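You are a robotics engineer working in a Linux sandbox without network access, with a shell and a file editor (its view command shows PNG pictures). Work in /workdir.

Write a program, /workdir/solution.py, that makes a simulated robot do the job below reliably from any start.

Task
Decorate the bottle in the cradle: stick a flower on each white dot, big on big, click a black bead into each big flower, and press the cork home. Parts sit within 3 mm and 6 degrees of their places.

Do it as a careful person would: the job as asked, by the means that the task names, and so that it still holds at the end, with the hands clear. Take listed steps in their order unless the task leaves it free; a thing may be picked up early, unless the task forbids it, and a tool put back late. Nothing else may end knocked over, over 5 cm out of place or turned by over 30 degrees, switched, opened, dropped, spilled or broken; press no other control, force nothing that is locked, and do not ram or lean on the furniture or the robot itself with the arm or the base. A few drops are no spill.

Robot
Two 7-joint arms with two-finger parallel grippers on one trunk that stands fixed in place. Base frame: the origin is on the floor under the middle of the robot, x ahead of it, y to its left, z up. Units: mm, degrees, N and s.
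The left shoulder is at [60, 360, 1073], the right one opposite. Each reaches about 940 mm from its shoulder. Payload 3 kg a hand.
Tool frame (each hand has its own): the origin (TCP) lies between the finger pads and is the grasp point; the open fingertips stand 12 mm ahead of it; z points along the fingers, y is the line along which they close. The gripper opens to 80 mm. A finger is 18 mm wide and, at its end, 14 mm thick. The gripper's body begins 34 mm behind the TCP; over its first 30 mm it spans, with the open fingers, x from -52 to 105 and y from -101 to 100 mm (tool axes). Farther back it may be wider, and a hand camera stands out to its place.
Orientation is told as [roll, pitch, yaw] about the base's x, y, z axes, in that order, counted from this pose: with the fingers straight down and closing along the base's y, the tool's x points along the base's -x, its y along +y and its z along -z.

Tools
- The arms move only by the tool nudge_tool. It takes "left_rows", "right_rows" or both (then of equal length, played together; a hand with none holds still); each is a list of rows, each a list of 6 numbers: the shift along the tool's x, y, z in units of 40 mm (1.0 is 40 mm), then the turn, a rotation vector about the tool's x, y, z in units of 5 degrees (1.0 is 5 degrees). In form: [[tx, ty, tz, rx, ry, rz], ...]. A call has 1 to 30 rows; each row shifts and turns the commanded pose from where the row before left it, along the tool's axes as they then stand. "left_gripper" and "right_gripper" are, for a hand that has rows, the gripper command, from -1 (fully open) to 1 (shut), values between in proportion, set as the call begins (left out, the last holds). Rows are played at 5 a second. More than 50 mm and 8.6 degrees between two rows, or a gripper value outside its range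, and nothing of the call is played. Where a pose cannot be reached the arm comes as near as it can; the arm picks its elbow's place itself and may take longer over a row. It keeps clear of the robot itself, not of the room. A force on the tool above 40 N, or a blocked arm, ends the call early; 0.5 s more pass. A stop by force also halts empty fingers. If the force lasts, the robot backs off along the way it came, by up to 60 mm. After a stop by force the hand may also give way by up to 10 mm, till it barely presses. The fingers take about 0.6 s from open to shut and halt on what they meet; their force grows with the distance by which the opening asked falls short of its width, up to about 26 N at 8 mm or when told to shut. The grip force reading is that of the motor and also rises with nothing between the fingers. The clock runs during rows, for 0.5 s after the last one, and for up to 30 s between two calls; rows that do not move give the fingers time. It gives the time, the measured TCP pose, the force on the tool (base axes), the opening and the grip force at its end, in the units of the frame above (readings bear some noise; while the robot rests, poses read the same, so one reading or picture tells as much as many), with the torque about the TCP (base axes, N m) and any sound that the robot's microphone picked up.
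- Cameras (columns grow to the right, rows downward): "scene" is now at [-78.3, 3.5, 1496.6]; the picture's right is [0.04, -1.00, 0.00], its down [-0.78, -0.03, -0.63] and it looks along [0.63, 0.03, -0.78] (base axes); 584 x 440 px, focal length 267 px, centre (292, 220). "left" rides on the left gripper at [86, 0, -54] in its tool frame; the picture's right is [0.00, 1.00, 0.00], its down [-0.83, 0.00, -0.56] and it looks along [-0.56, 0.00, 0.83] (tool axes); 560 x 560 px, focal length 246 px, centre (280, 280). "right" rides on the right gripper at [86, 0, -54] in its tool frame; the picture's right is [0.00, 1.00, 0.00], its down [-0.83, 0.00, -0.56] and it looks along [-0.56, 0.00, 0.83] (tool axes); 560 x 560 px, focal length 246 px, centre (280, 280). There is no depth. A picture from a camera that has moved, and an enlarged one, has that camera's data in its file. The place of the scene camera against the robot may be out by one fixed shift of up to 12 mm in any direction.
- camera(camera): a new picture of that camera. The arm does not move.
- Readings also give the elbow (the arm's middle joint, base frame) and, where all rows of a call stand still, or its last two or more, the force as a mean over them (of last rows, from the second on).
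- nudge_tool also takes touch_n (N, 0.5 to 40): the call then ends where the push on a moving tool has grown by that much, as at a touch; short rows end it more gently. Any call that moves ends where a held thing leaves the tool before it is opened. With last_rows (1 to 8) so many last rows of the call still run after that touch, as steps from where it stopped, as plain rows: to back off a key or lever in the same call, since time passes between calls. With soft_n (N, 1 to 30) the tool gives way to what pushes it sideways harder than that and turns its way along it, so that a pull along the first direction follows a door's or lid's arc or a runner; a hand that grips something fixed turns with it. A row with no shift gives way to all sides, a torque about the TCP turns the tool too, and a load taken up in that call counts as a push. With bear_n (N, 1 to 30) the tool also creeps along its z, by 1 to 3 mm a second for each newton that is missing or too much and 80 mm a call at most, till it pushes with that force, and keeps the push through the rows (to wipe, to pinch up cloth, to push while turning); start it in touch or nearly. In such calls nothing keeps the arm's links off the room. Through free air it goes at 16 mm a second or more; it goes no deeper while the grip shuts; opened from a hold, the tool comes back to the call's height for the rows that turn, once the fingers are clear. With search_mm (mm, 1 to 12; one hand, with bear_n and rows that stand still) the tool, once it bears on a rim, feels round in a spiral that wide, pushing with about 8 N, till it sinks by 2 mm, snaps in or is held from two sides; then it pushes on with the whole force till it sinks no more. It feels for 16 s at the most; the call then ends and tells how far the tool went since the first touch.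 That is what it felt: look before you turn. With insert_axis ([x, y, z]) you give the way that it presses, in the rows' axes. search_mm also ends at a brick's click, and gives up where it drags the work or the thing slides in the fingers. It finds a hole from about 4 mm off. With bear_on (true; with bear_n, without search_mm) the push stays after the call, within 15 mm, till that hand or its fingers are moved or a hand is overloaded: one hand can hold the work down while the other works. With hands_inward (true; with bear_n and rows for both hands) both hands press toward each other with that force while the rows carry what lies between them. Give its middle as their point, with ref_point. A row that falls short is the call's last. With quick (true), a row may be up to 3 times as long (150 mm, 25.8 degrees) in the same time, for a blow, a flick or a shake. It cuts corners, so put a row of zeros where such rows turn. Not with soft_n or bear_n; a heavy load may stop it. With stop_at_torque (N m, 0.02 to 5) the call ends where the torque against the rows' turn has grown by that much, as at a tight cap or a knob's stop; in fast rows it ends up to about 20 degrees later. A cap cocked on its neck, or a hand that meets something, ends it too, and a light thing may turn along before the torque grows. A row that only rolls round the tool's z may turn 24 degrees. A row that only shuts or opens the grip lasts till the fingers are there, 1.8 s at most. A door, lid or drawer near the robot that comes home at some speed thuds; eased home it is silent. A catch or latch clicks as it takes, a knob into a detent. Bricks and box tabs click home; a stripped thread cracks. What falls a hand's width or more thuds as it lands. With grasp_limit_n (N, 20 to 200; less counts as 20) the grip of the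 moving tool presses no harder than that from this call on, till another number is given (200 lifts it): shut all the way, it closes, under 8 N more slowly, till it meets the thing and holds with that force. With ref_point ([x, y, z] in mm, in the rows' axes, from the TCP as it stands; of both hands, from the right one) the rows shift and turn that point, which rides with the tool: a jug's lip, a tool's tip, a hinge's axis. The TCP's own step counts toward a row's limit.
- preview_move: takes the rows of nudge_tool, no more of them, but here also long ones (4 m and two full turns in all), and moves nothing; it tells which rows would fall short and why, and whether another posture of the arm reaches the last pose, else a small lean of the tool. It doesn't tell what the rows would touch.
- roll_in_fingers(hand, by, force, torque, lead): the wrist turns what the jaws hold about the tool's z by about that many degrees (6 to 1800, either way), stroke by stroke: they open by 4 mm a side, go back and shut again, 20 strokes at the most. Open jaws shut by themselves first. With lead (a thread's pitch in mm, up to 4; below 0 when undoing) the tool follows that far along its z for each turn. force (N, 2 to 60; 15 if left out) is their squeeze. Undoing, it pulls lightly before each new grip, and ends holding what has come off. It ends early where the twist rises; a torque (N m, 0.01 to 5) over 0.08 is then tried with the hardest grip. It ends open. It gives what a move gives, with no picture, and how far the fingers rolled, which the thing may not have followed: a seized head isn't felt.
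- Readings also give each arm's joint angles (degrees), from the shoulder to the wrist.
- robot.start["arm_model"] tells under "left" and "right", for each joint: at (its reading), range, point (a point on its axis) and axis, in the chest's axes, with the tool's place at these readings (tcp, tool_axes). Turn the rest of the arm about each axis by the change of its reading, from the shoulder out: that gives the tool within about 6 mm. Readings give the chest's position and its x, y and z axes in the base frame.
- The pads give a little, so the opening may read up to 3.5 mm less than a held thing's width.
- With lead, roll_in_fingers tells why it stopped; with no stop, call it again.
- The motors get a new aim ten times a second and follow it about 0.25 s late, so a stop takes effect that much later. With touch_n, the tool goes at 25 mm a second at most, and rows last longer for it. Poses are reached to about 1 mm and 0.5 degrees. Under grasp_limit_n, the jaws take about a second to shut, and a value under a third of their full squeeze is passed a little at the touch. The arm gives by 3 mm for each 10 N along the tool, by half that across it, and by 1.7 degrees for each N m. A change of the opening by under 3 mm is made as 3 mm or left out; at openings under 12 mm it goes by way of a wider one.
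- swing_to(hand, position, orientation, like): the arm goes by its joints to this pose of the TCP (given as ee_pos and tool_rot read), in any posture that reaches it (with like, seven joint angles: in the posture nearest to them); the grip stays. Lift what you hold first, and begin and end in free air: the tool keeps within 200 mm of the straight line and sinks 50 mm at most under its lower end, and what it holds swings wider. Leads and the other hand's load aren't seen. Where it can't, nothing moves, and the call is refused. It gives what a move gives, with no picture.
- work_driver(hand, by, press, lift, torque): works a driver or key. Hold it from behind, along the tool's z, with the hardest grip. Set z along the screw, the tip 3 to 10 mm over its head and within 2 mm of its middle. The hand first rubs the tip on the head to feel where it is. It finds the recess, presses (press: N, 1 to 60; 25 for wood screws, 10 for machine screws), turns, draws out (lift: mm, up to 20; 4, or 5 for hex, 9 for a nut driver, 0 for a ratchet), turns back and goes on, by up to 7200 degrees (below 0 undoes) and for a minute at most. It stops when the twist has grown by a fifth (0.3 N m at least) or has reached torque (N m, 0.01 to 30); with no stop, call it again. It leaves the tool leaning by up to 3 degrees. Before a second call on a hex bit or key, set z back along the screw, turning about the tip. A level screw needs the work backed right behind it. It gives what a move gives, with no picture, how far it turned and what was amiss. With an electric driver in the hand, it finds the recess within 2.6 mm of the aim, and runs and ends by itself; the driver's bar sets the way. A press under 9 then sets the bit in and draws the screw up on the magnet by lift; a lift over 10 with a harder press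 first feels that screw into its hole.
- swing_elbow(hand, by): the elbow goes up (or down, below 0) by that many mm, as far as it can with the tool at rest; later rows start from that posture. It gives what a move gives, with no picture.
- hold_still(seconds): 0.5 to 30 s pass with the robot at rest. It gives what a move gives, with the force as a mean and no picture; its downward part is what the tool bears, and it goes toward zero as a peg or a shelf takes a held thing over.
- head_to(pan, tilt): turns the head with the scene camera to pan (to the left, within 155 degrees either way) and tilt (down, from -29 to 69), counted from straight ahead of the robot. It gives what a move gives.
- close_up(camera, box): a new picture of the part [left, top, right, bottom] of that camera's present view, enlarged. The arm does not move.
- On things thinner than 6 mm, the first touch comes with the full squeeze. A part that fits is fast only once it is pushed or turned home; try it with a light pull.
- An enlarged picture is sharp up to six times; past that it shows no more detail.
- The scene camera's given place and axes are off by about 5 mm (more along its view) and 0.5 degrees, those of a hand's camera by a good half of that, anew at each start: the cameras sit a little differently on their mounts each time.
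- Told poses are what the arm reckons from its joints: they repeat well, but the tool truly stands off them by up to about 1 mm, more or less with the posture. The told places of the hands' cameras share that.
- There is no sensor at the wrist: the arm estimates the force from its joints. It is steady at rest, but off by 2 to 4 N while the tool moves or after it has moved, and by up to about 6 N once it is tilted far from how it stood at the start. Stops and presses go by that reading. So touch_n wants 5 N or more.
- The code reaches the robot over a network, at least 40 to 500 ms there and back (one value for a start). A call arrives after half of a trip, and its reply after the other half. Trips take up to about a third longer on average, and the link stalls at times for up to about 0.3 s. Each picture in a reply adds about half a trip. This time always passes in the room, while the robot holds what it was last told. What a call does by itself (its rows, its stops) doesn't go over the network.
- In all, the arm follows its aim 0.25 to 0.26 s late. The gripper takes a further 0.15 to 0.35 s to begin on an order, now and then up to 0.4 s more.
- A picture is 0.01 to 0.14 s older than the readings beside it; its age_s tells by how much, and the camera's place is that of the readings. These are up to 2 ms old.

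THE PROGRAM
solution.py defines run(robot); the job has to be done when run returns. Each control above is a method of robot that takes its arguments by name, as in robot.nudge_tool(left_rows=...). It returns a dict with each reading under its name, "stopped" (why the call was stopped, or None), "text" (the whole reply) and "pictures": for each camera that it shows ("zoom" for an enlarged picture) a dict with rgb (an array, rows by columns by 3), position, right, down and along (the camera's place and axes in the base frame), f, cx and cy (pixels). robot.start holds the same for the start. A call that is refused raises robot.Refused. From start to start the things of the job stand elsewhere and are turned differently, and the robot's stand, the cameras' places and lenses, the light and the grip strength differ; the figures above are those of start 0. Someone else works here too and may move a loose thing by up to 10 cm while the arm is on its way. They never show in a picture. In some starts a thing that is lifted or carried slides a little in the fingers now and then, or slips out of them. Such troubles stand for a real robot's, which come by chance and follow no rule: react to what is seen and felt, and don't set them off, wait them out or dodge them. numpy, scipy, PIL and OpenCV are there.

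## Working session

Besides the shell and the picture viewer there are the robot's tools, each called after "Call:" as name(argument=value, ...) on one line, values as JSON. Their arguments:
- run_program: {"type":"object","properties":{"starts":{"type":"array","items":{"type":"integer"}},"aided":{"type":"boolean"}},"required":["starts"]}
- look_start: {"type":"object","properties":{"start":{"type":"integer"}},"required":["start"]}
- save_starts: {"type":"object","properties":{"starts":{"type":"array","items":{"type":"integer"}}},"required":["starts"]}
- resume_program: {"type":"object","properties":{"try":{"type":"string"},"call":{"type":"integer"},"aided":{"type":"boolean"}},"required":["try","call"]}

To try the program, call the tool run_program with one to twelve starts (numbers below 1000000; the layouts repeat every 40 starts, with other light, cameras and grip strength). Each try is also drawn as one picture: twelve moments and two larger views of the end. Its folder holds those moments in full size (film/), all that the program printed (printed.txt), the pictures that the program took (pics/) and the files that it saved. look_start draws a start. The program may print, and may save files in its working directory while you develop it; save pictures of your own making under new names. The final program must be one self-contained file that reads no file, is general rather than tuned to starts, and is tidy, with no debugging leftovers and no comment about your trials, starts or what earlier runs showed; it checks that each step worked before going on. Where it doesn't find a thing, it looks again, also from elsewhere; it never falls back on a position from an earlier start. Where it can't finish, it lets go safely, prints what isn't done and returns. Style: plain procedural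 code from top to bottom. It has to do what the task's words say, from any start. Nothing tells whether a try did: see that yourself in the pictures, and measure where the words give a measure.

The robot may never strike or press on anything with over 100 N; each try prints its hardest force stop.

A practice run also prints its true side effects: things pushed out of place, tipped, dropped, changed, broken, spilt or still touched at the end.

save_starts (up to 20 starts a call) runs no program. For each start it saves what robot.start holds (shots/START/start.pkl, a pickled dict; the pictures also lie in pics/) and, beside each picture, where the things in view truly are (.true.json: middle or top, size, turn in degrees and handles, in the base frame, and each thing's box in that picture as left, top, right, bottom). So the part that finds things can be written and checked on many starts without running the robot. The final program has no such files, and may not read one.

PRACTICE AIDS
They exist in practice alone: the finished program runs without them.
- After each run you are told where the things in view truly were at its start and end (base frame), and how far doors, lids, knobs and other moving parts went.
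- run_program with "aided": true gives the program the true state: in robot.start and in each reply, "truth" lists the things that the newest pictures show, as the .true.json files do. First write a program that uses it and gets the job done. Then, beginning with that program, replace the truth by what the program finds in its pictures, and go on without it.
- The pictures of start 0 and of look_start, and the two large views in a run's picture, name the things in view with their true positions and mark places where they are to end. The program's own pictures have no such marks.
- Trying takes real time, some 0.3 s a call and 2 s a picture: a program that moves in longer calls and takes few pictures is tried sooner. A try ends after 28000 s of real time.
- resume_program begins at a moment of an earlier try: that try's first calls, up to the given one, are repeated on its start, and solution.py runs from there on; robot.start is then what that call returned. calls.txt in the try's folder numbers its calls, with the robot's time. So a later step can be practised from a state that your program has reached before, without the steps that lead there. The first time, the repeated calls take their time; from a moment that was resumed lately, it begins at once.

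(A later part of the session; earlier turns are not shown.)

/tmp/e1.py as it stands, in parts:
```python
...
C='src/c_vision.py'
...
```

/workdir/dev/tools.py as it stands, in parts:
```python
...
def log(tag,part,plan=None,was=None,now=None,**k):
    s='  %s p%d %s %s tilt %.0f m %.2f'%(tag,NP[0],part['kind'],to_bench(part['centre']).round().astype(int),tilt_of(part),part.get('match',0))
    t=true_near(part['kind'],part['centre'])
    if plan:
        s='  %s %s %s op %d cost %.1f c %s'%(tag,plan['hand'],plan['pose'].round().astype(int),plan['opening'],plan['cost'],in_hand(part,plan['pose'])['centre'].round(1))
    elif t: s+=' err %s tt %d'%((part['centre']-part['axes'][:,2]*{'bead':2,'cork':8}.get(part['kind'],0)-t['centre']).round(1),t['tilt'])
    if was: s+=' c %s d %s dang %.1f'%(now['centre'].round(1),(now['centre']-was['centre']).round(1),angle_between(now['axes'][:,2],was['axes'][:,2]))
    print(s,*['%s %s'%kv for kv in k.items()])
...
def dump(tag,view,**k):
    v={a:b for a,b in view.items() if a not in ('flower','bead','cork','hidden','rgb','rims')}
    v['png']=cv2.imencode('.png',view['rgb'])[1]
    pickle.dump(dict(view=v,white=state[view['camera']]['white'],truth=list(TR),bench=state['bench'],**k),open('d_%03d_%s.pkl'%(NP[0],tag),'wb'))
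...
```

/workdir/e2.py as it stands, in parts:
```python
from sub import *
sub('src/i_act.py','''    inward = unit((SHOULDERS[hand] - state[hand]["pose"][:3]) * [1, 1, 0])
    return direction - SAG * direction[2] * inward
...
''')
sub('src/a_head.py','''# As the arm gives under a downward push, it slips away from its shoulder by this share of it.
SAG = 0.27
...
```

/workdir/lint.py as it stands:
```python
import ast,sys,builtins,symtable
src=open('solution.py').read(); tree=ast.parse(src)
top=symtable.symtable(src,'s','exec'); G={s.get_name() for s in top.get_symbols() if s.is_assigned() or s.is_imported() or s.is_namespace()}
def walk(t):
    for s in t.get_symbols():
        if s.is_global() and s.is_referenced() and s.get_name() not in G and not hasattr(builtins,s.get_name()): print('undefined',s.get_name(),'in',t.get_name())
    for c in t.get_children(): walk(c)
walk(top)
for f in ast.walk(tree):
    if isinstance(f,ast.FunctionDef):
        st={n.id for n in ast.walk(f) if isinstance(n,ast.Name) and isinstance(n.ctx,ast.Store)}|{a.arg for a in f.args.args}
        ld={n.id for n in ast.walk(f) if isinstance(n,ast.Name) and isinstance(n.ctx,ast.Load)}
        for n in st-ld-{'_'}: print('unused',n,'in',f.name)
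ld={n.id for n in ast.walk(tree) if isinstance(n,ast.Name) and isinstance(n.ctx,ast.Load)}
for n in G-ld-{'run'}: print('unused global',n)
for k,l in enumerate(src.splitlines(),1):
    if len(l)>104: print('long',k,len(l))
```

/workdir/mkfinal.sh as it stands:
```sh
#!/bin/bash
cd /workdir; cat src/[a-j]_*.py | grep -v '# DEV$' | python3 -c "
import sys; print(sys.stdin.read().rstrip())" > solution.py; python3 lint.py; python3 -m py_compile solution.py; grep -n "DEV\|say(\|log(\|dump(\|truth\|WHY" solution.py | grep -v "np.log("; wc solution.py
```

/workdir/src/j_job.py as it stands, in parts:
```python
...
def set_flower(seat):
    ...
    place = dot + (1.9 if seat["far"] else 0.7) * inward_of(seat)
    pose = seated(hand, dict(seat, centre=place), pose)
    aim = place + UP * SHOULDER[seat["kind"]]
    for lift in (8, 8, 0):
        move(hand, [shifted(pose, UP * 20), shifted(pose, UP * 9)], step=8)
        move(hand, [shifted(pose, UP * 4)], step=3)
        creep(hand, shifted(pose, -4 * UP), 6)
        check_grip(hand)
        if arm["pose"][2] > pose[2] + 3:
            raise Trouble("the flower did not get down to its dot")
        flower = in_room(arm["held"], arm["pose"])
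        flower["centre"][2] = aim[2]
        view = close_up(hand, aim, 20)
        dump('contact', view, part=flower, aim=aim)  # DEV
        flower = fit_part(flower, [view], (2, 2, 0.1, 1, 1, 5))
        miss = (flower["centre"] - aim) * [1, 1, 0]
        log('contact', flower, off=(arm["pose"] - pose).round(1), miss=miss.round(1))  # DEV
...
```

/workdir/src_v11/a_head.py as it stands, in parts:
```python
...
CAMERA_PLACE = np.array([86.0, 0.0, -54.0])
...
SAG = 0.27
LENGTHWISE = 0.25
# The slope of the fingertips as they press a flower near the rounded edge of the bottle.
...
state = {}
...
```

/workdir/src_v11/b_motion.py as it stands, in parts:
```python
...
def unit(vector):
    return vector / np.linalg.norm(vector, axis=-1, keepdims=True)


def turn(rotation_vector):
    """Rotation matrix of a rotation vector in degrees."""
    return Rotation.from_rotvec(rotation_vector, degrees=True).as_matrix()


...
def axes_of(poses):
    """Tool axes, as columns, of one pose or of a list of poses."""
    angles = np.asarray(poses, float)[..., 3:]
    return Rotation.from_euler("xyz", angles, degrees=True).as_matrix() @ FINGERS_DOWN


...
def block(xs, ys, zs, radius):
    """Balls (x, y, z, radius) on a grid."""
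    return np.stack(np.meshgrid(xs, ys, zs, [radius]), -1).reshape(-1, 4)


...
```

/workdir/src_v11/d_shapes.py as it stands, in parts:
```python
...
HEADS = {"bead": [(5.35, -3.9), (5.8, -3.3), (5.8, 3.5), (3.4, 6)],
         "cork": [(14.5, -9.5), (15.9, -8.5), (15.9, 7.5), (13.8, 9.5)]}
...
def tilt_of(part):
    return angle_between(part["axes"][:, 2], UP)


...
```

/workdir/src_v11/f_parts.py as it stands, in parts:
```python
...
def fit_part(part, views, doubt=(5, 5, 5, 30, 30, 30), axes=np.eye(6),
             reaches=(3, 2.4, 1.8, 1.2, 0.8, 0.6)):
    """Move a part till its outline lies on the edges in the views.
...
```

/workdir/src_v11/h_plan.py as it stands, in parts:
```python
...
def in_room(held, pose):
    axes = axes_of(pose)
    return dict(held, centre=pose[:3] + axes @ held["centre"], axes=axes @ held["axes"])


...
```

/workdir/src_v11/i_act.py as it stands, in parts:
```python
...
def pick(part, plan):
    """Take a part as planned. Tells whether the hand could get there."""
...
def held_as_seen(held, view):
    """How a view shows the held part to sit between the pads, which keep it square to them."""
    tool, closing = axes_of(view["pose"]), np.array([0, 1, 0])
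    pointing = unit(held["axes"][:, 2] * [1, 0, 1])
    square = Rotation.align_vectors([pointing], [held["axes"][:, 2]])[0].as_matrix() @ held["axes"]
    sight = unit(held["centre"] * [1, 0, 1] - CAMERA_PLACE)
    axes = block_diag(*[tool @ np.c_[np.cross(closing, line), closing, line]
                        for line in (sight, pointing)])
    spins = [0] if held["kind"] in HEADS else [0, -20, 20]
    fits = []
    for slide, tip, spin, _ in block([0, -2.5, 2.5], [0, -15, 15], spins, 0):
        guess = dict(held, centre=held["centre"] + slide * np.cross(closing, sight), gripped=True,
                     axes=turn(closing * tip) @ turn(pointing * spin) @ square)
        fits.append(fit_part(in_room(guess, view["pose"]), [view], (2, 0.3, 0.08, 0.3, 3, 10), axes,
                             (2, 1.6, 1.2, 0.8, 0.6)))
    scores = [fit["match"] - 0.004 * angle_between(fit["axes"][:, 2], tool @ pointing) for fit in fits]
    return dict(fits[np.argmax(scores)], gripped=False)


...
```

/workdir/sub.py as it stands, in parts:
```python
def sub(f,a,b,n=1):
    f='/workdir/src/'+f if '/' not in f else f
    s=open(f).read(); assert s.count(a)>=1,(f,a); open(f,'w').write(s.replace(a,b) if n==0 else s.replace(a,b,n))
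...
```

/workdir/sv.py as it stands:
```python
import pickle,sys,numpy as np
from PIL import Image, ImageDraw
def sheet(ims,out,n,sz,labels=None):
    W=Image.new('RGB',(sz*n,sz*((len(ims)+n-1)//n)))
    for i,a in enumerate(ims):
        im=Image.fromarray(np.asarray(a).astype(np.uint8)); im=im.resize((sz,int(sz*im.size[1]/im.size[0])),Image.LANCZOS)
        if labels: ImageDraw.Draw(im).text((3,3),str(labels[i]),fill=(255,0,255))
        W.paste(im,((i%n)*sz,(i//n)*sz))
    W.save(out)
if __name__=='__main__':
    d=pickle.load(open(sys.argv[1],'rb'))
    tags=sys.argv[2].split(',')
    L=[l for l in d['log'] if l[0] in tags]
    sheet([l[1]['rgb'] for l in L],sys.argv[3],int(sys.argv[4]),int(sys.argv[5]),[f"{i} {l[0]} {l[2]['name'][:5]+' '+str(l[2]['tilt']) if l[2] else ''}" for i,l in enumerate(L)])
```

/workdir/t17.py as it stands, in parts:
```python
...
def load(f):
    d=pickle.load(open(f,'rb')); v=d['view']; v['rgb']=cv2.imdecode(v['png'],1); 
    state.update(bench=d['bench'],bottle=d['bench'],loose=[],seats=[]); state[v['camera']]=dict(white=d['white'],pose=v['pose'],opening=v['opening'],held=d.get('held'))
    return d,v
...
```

```bash
cd /workdir; sed -n 210,228p runs/059_start151/log.txt | cut -c1-170; python3 - <<'E'
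from PIL import Image
import glob
fs=sorted(glob.glob('/workdir/runs/059_start151/pics/*.png'))
print(len(fs))
import pickle,cv2,numpy as np
ims=[]
for n in ('085_contact','086_contact','088_check'):
    v=pickle.load(open('/workdir/runs/059_start151/d_%s.pkl'%n,'rb'))['view']; ims.append(cv2.resize(cv2.imdecode(v['png'],1),(420,420)))
Image.fromarray(np.hstack(ims)).save('/tmp/m.png')
E
```

```text
SEAT small [47. 26. 22.] try 2 t 601
  fit p80 small [199 -83 -15] tilt 2 m 0.92 err [0.  0.2 0.1] tt 0
  plan left [ 767 -142  787    0   35 -199] op 23 cost 8.2 c [-5.6 -0.5 10.4]
   parked right [ -8 -51 -12 152 -10  78 -14]
  hover p82 small [199 -82 -16] tilt 0 m 0.91 err [ 0.6  1.1 -0.5] tt 0
   at grip [-0.2  0.1  0.6  0.2  0.   0.3]
  held p83 small [37  3 48] tilt 16 m 0.43 err [ 0.7  0.5 -0.2] tt 0 c [-5.6 -0.5 11.2] d [ 0.1 -0.5  0.2] dang 15.7
   dot [ 0.2 -0.4  0. ] 6.0 1.0
  contact p85 small [49 24 27] tilt 4 m 0.55 err [ 0.4  0.5 -2. ] tt 15 off [-0.2 -1.1  2.1 -0.  -0.  -0.2] miss [-0.3 -1.3  0. ]
  contact p86 small [47 24 27] tilt 4 m 0.54 err [ 0.5  0.8 -2. ] tt 15 off [ 0.  -0.4  2.2 -0.1  0.1 -0.3] miss [-0.3 -0.1  0. ]
  released p87 small [47 24 27] tilt 4 m 0.00 err [ 32.5 -15.2  -0. ] tt 0 miss [-0.3 -0.1  0. ]
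the flower did not stay on the middle of its dot
# ! fill: the flower did not stay on the middle of its dot
   parked left [-20 -50  -3 152  -2  77 -21]
  check p88 [-0.2 -0.7  0. ] yaw -0.1 misfit 0.29 paint 0.99 left [   8   46   19   78  -42   35 -131]
   TRUE bottle [1.4 0.2 0.5] tilt 90 yaw 0.0
   seat p88 big [-14 -22  26] tilt 1 m 0.71 err [-0.6  0.4 -0.4] tt 0 off [0.1 0.7]
   seat p88 big [ 0 22 26] tilt 0 m 0.86 err [-0.6  0.3 -0.2] tt 0 off [ 0.  -0.2]
   seat p88 big [32 -9 26] tilt 2 m 0.68 err [-0.2 -0.  -0.2] tt 0 off [0.4 0.2]
698
```

View /tmp/m.png

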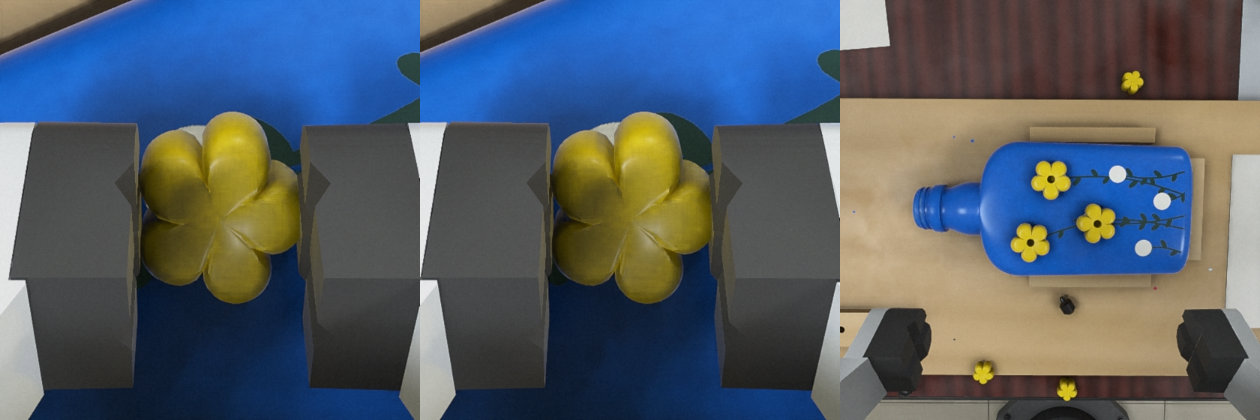

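```bash
cd /workdir; cat > t41.py <<'E'
import sys,re,numpy as np,collections
H=[];C=[]
for d in sys.argv[1:]:
    try: L=open(d+'/log.txt').read().split('\n')
    except: continue
    for i,l in enumerate(L):
        m=re.match(r'  held p(\d+) (big|small) .* tilt (\d+) m (-?[\d.]+) err .* tt (\d+) c .* dang ([\d.]+)',l)
        if m: H.append((d[5:],int(m[1]),m[2],int(m[3]),float(m[4]),int(m[5]),float(m[6]),any('did not get down' in x for x in L[i:i+5])))
        m=re.match(r'  contact p(\d+) (big|small) .* tilt (\d+) m (-?[\d.]+) err .* tt (\d+) off \[(.*?)\]',l)
        if m: C.append((d[5:],int(m[1]),m[2],float(m[4]),int(m[5]),float(m[6].split()[2])))
print(len(H),'held; with dang>5 or tt>4 or not down:')
for h in H:
    if h[6]>5 or h[5]>4 or h[7]: print('  ',*h)
z=np.array([c[5] for c in C]); t=np.array([c[4] for c in C])
for a,b in((0,1),(2,3),(4,6),(7,90)):
    k=(t>=a)&(t<=b)
    if k.any(): print('tt',a,b,k.sum(),np.percentile(z[k],[0,5,50,95,99,100]).round(1))
print([c for c in C if c[5]>1.4 or c[4]>5])
E
python3 t41.py runs/05[1-4]_* runs/059_* runs/060_*
```

```text
315 held; with dang>5 or tt>4 or not down:
   051_start19 52 small 4 0.84 6 3.6 False
   051_start23 46 big 4 0.69 5 2.3 False
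   051_start25 90 small 3 0.82 5 2.4 False
   051_start26 57 small 3 0.8 5 2.8 False
   052_start28 43 big 9 0.71 1 9.0 False
   052_start30 33 big 6 0.72 4 5.5 False
   052_start30 56 small 2 0.74 6 1.3 False
   053_start111 38 big 12 0.63 0 12.4 True
   053_start111 46 big 15 0.63 0 14.9 True
   053_start111 64 big 10 0.69 0 10.7 False
   053_start34 34 big 6 0.82 5 4.4 False
   054_start111 36 big 10 0.7 1 9.9 False
   054_start111 56 small 1 0.74 5 0.9 False
   054_start111 66 small 15 0.62 1 14.8 False
   054_start151 36 big 9 0.7 0 9.0 False
   054_start151 58 small 14 0.84 4 13.9 True
   054_start151 66 small 14 0.58 0 14.2 True
   054_start31 36 big 11 0.7 0 11.1 False
   054_start71 36 big 14 0.67 0 14.1 True
   054_start71 44 big 14 0.65 1 13.6 False
   054_start71 54 big 12 0.75 0 11.7 True
   054_start71 62 big 10 0.66 1 10.1 False
   054_start71 73 small 2 0.78 5 1.8 False
   054_start71 83 small 15 0.59 1 14.8 False
   059_start111 36 big 11 0.69 0 10.7 True
   059_start111 102 small 13 0.55 1 13.2 True
   059_start151 37 big 11 0.66 0 11.0 False
   059_start151 75 small 15 0.57 0 14.7 True
   059_start151 83 small 16 0.43 0 15.7 False
   059_start151 95 small 14 0.47 0 14.5 True
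   059_start31 36 big 11 0.66 1 10.6 False
   059_start31 58 small 14 0.81 4 14.1 True
   059_start31 66 small 15 0.55 1 14.3 True
   059_start71 58 small 2 0.85 8 1.8 False
   059_start71 69 small 17 0.58 1 16.7 False
   059_start71 98 small 15 0.63 0 14.9 False
   059_start71 128 small 13 0.5 0 13.4 False
   060_start191 57 small 13 0.78 4 13.2 False
   060_start191 77 small 15 0.6 1 14.8 False
   060_start231 37 big 11 0.71 0 11.5 True
   060_start231 71 small 17 0.49 1 16.8 True
   060_start45 45 big 10 0.73 1 10.4 False
tt 0 1 292 [-1.2 -0.5  0.1  0.8  1.4  2. ]
tt 2 3 74 [-0.9 -0.6  0.   1.1  1.3  1.3]
tt 4 6 17 [-0.4 -0.2  0.6  1.1  1.3  1.3]
tt 7 90 20 [1.2 1.3 2.  2.8 2.9 2.9]
[('051_start25', 39, 'big', 0.82, 0, 1.8), ('051_start25', 40, 'big', 0.81, 0, 2.0), ('054_start111', 38, 'big', 0.79, 8, 1.2), ('054_start111', 68, 'small', 0.73, 14, 1.3), ('054_start151', 38, 'big', 0.68, 8, 1.7), ('054_start71', 46, 'big', 0.67, 13, 1.4), ('054_start71', 64, 'big', 0.7, 10, 2.7), ('054_start71', 65, 'big', 0.71, 10, 2.9), ('054_start71', 85, 'small', 0.67, 14, 1.7), ('059_start151', 39, 'big', 0.6, 11, 1.8), ('059_start151', 40, 'big', 0.7, 7, 1.4), ('059_start151', 85, 'small', 0.55, 15, 2.1), ('059_start151', 86, 'small', 0.54, 15, 2.2), ('059_start31', 38, 'big', 0.63, 9, 1.6), ('059_start31', 39, 'big', 0.54, 9, 2.6), ('059_start31', 40, 'big', 0.76, 6, 1.1), ('059_start71', 71, 'small', 0.63, 15, 2.7), ('059_start71', 100, 'small', 0.72, 15, 2.1), ('059_start71', 130, 'small', 0.66, 14, 2.8), ('060_start191', 59, 'small', 0.83, 9, 2.5), ('060_start191', 79, 'small', 0.62, 14, 1.7), ('060_start231', 73, 'small', 0.6, 16, 2.8), ('060_start45', 47, 'big', 0.72, 7, 1.6)]
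```

```bash
cd /workdir; cat lib.py | head -40; grep -l "held_as_seen" t*.py; sed -n '/^def fit_part/,/^def /p' src/f_parts.py
```

```text
import glob,pickle,sys
src=''.join(open(f).read() for f in sorted(glob.glob('/workdir/src/[a-z]_*.py')))
exec(compile(src,'src','exec'),globals())
from sv import sheet
TN={'big resin flower':'big','small resin flower':'small','centre bead':'bead','bottle cork':'cork'}
def surveys():
    return [(f.split('/')[-2],pickle.load(open(f,'rb'))) for f in sorted(glob.glob('/workdir/runs/*/survey.pkl'))]
t18.py
def fit_part(part, views, doubt=(5, 5, 5, 30, 30, 30), axes=np.eye(6),
             reaches=(3, 2.4, 1.8, 1.2, 0.8, 0.6)):
    """Move a part till its outline lies on the edges in the views.

    `doubt` tells how far it may be off along and about the given axes. The result has a
    "match", the share of its outline that is borne out by an edge, and tells if it is "shown".
    """
    basis = axes * doubt
    moved = np.zeros(6)
    for reach in reaches:
        found = [edges_near(part, view, reach) for view in views]
        misses, clear, slopes = [np.concatenate(column) for column in zip(*found)]
        slopes, change = slopes @ basis, np.zeros(6)
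        for _ in range(3):
            weights = 3 * clear / (1 + (3 * (misses - slopes @ change) / reach) ** 2) / reach
            change = np.linalg.solve((slopes.T * weights) @ slopes + np.eye(6),
                                     (slopes.T * weights) @ misses - moved)
        moved += change
        step = basis @ change
        part = dict(part, centre=part["centre"] + step[:3], axes=turn(step[3:]) @ part["axes"])
    agreement = clear * np.exp(-((misses - slopes @ change) / 0.25) ** 2)
    return dict(part, match=agreement.sum() / max(len(agreement), 20), shown=len(agreement) > 25)
```

```bash
cd /workdir; cat t18.py | head -30; cat > t42.py <<'E'
from lib import *
import multiprocessing as mp
def cands(held, view, tips, sig):
    tool, closing = axes_of(view["pose"]), np.array([0, 1, 0])
    pointing = unit(held["axes"][:, 2] * [1, 0, 1])
    square = Rotation.align_vectors([pointing], [held["axes"][:, 2]])[0].as_matrix() @ held["axes"]
    sight = unit(held["centre"] * [1, 0, 1] - CAMERA_PLACE)
    axes = block_diag(*[tool @ np.c_[np.cross(closing, line), closing, line] for line in (sight, pointing)])
    out=[]
    for slide, tip, spin, _ in block([0, -2.5, 2.5], tips, [0,-20,20], 0):
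        guess = dict(held, centre=held["centre"] + slide * np.cross(closing, sight), gripped=True, axes=turn(closing * tip) @ turn(pointing * spin) @ square)
        f=fit_part(in_room(guess, view["pose"]), [view], (2, 0.3, 0.08, 0.3, sig, 10), axes, (2, 1.6, 1.2, 0.8, 0.6))
        a=f['axes'][:,2]@tool
        out.append((tip,f['match'],np.degrees(np.arcsin(np.cross(pointing,a)[1])),tilt_of(f),*f['centre']))
    return np.array(out)
def one(f):
    D=pickle.load(open(f,'rb')); held=D['held']
    if held['kind'] not in('big','small'): return None
    v=D['view']; v['rgb']=cv2.imdecode(v.pop('png'),1)
    state.update(bench=D['bench'],loose=[],seats=[]); state[v['camera']]={'white':D['white']}
    c=in_room(held,v['pose'])['centre']
    t=min([t for t in D['truth'] if 'resin' in t['name']],key=lambda t:np.linalg.norm(t['centre']-c))
    return f,held['kind'],t,v['pose'],cands(held,v,[0,-15,15],3),cands(held,v,[0],1.5)
if __name__=='__main__':
    fs=sorted(sum([glob.glob('runs/%s_*/d_*_held.pkl'%r) for r in('051','052','053','054','059','060')],[]))
    with mp.Pool(2) as p: R=[r for r in p.map(one,fs,8) if r]
    pickle.dump(R,open('/tmp/held.pkl','wb')); print(len(R))
E
time OMP_NUM_THREADS=1 OPENBLAS_NUM_THREADS=1 python3 t42.py
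```

```text
from t17 import *
import time
for f in sorted(glob.glob('runs/%s/d_*held.pkl'%(sys.argv[2] if len(sys.argv)>2 else '*'))):
    d,v=load(f); h=d['held']
    if FAMILY[h['kind']]!=sys.argv[1]: continue
    t0=time.time(); p=held_as_seen(h,v); t=tr(d,h['kind'],p['centre']); n=in_hand(p,v['pose'])
    lean=lambda a:np.degrees(np.arctan2(a['axes'][0,2],a['axes'][2,2]))
    off={'bead':2,'cork':8}.get(h['kind'],0)
    print(f[5:-9],'m %.2f'%p['match'],'d',(n['centre']-h['centre']).round(1),'dlean %.1f'%(lean(n)-lean(h)),'err',((p['centre']-p['axes'][:,2]*off-t['centre'])@axes_of(v['pose'])).round(1),'tilt %.1f true %d'%(tilt_of(p),t['tilt']),'%.1fs'%(time.time()-t0))
315
real	0m50.771s
user	1m37.823s
sys	0m0.713s
```

```bash
cd /workdir; cat > t43.py <<'E'
import pickle,numpy as np
R=pickle.load(open('/tmp/held.pkl','rb'))
def ev(name,pick):
    e=[];p=[];m=[]
    for f,k,t,pose,A,B in R:
        c=pick(A,B); e.append(abs(c[3]-t['tilt'])); p.append(np.linalg.norm((c[4:]-t['centre'])[:2])); m.append(c[1])
    e=np.array(e); print(name.ljust(18),'tilt err mean %.2f >4:%d >7:%d max %.0f'%(e.mean(),(e>4).sum(),(e>7).sum(),e.max()),'pos',np.percentile(p,[50,95,100]).round(1),'match',np.percentile(m,[0,1,5,50]).round(2))
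for w in(0.004,0.01,0.02,0.04): ev('all w%.3f'%w,lambda A,B:A[np.argmax(A[:,1]-w*abs(A[:,2]))])
for w in(0.004,0.02): ev('tip0 s3 w%.3f'%w,lambda A,B:(lambda A:A[np.argmax(A[:,1]-w*abs(A[:,2]))])(A[A[:,0]==0]))
ev('tip0 s1.5',lambda A,B:B[np.argmax(B[:,1]-0.004*abs(B[:,2]))])
print('true tilt',np.bincount([r[2]['tilt'] for r in R]))
for f,k,t,pose,A,B in R:
    a=A[np.argmax(A[:,1]-0.004*abs(A[:,2]))]; b=B[np.argmax(B[:,1])]
    if abs(a[2])>8 and np.random.rand()<0.45: print(f[5:-9],k,int(pose[4]),'tip %.0f m %.2f | %.0f m %.2f'%(a[2],a[1],b[2],b[1]),t['tilt'])
E
python3 t43.py
```

```text
all w0.004         tilt err mean 2.30 >4:37 >7:34 max 16 pos [0.7 1.7 3.4] match [0.43 0.46 0.55 0.77]
all w0.010         tilt err mean 1.41 >4:14 >7:8 max 14 pos [0.7 1.7 3.4] match [0.37 0.44 0.5  0.76]
all w0.020         tilt err mean 1.21 >4:9 >7:1 max 14 pos [0.7 1.7 3.4] match [0.37 0.44 0.5  0.76]
all w0.040         tilt err mean 1.13 >4:6 >7:0 max 7 pos [0.7 1.7 3.4] match [0.35 0.4  0.48 0.76]
tip0 s3 w0.004     tilt err mean 1.30 >4:13 >7:2 max 8 pos [0.7 1.7 3.4] match [0.37 0.44 0.5  0.76]
tip0 s3 w0.020     tilt err mean 1.18 >4:8 >7:0 max 6 pos [0.7 1.7 3.4] match [0.37 0.44 0.5  0.76]
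tip0 s1.5          tilt err mean 0.83 >4:6 >7:1 max 8 pos [0.7 1.7 3.3] match [0.34 0.42 0.48 0.75]
true tilt [139 134   9  11  13   6   2   0   1]
052_start28/d_043 big 27 tip 9 m 0.71 | 1 m 0.64 1
053_start111/d_046 big 45 tip -15 m 0.63 | -1 m 0.53 0
053_start111/d_064 big 30 tip 11 m 0.69 | 0 m 0.63 0
054_start151/d_036 big 30 tip 9 m 0.70 | 0 m 0.63 0
054_start151/d_066 small 45 tip -14 m 0.58 | -1 m 0.49 0
059_start151/d_037 big 30 tip 11 m 0.66 | 0 m 0.51 0
059_start151/d_083 small 35 tip -15 m 0.43 | 0 m 0.34 0
059_start151/d_095 small 44 tip -15 m 0.47 | -0 m 0.42 0
059_start31/d_036 big 29 tip 11 m 0.66 | 0 m 0.56 1
059_start31/d_066 small 45 tip -14 m 0.55 | -1 m 0.49 1
059_start71/d_128 small 45 tip -13 m 0.50 | -1 m 0.44 0
060_start191/d_077 small 34 tip -15 m 0.60 | -1 m 0.47 1
060_start231/d_071 small 39 tip -16 m 0.49 | -0 m 0.41 1
```

```bash
cd /workdir; PYTHONPATH=/workdir python3 - <<'E'
from sub import sub
sub('src/i_act.py','''    spins = [0] if held["kind"] in HEADS else [0, -20, 20]
    fits = []
    for slide, tip, spin, _ in block([0, -2.5, 2.5], [0, -15, 15], spins, 0):''','''    # A bead or the cork may pivot between the pads; a flower may roll, but it hardly tips.
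    tips, spins, doubt = ([0, -15, 15], [0], 3) if held["kind"] in HEADS else ([0], [0, -20, 20], 1.5)
    fits = []
    for slide, tip, spin, _ in block([0, -2.5, 2.5], tips, spins, 0):''')
sub('src/i_act.py','''        fits.append(fit_part(in_room(guess, view["pose"]), [view], (2, 0.3, 0.08, 0.3, 3, 10), axes,
                             (2, 1.6, 1.2, 0.8, 0.6)))''','''        fits.append(fit_part(in_room(guess, view["pose"]), [view], (2, 0.3, 0.08, 0.3, doubt, 10),
                             axes, (2, 1.6, 1.2, 0.8, 0.6)))''')
sub('src/j_job.py','if arm["pose"][2] > pose[2] + 3:','if arm["pose"][2] > pose[2] + 2.3:')
sub('src/a_head.py','LENGTHWISE = 0.25','LENGTHWISE = 0.33')
E
cat > t44.py <<'E'
import sys,re,numpy as np
H=[]
for d in sys.argv[1:]:
    L=open(d+'/log.txt').read().split('\n')
    for i,l in enumerate(L):
        m=re.match(r'  held p(\d+) (bead|cork) .* tilt (\d+) m (-?[\d.]+) err (.*?) tt (\d+) c .* dang ([\d.]+)',l)
        if m: H.append((d[5:],int(m[1]),m[2],int(m[3]),float(m[4]),int(m[6]),float(m[7]),m[5]))
for k in('bead','cork'):
    h=[x for x in H if x[2]==k]; e=np.array([abs(x[3]-x[5]) for x in h]); print(k,len(h),np.percentile(e,[50,90,99,100]),np.percentile([x[4] for x in h],[0,5,50]))
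    for x in h:
        if abs(x[3]-x[5])>5: print('  ',*x)
E
python3 t44.py runs/05[1-4]_* runs/059_* runs/060_*; cat runs/05[1-4]_*/out.txt runs/059_*/out.txt runs/060_*/out.txt | grep "^!" | cut -c1-70 | sort | uniq -c | sort -rn
```

```text
bead 143 [0.   2.   6.58 9.  ] [0.54  0.611 0.73 ]
   052_start30 109 bead 6 0.64 0 6.1 [ 1.1  0.8 -1.6]
   053_start92 123 bead 1 0.58 10 8.4 [-0.7 -1.3  5.4]
   054_start111 114 bead 1 0.76 8 8.8 [0.6 0.6 1.2]
cork 86 [0. 1. 1. 1.] [0.46   0.4725 0.76  ]
     29 ! fill: no loose small flower was found
     14 ! fill: the flower did not get down to its dot
      9 ! fill: the flower did not stay on the middle of its dot
      6 ! tilt_test: it found no way there; nothing moved
      4 ! fill: the small flower is no longer where it was
      3 ! fill: the bead would not lie well for a grip
      2 ! put_aside: the big flower is not between the fingers
      2 ! fill: the stem of the bead did not find the hole
      2 ! fill: the hole of the flower is not where it was
      1 ! put_aside: there is no way to lay the big flower down
      1 ! put_aside: the small flower is not between the fingers
      1 ! put_aside: the bead is not between the fingers
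      1 ! fill: the right arm was stopped: stopped in row 10 (right hand): the
      1 ! fill: the left arm was stopped: stopped in row 5 (left hand): the he
      1 ! fill: the left arm was stopped: stopped in row 4 (left hand): the he
      1 ! fill: the left arm was stopped: stopped in row 11 (left hand): the h
      1 ! fill: the flower does not lie flat on its dot
```

```bash
cd /workdir && ./mkfinal.sh; wc -l solution.py; ls
```

```text
long 1840 106
 2024 11546 91708 solution.py
2024 solution.py
__pycache__
callof.py
dev
e1.py
e2.py
final_v1.py
final_v2.py
fitend.py
last.py
lib.py
lint.py
mk.sh
mkfinal.sh
mont.py
pics
pk.py
runs
shots
solution.py
src
src_v1
src_v10
src_v11
src_v2
src_v3
src_v4
src_v5
src_v6
src_v7
src_v8
src_v9
start0
sub.py
sv.py
t1.py
t10.py
t11.py
t12.py
t13.py
t14.py
t15.py
t16.py
t17.py
t18.py
t19.py
t2.py
t20.py
t21.py
t22.py
t23.py
t24.py
t25.py
t26.py
t27.py
t28.py
t29.py
t3.py
t30.py
t31.py
t32.py
t33.py
t34.py
t35.py
t36.py
t37.py
t38.py
t39.py
t4.py
t40.py
t41.py
t42.py
t43.py
t44.py
t5.py
t6.py
t7.py
t8.py
t9.py
tab.py
```

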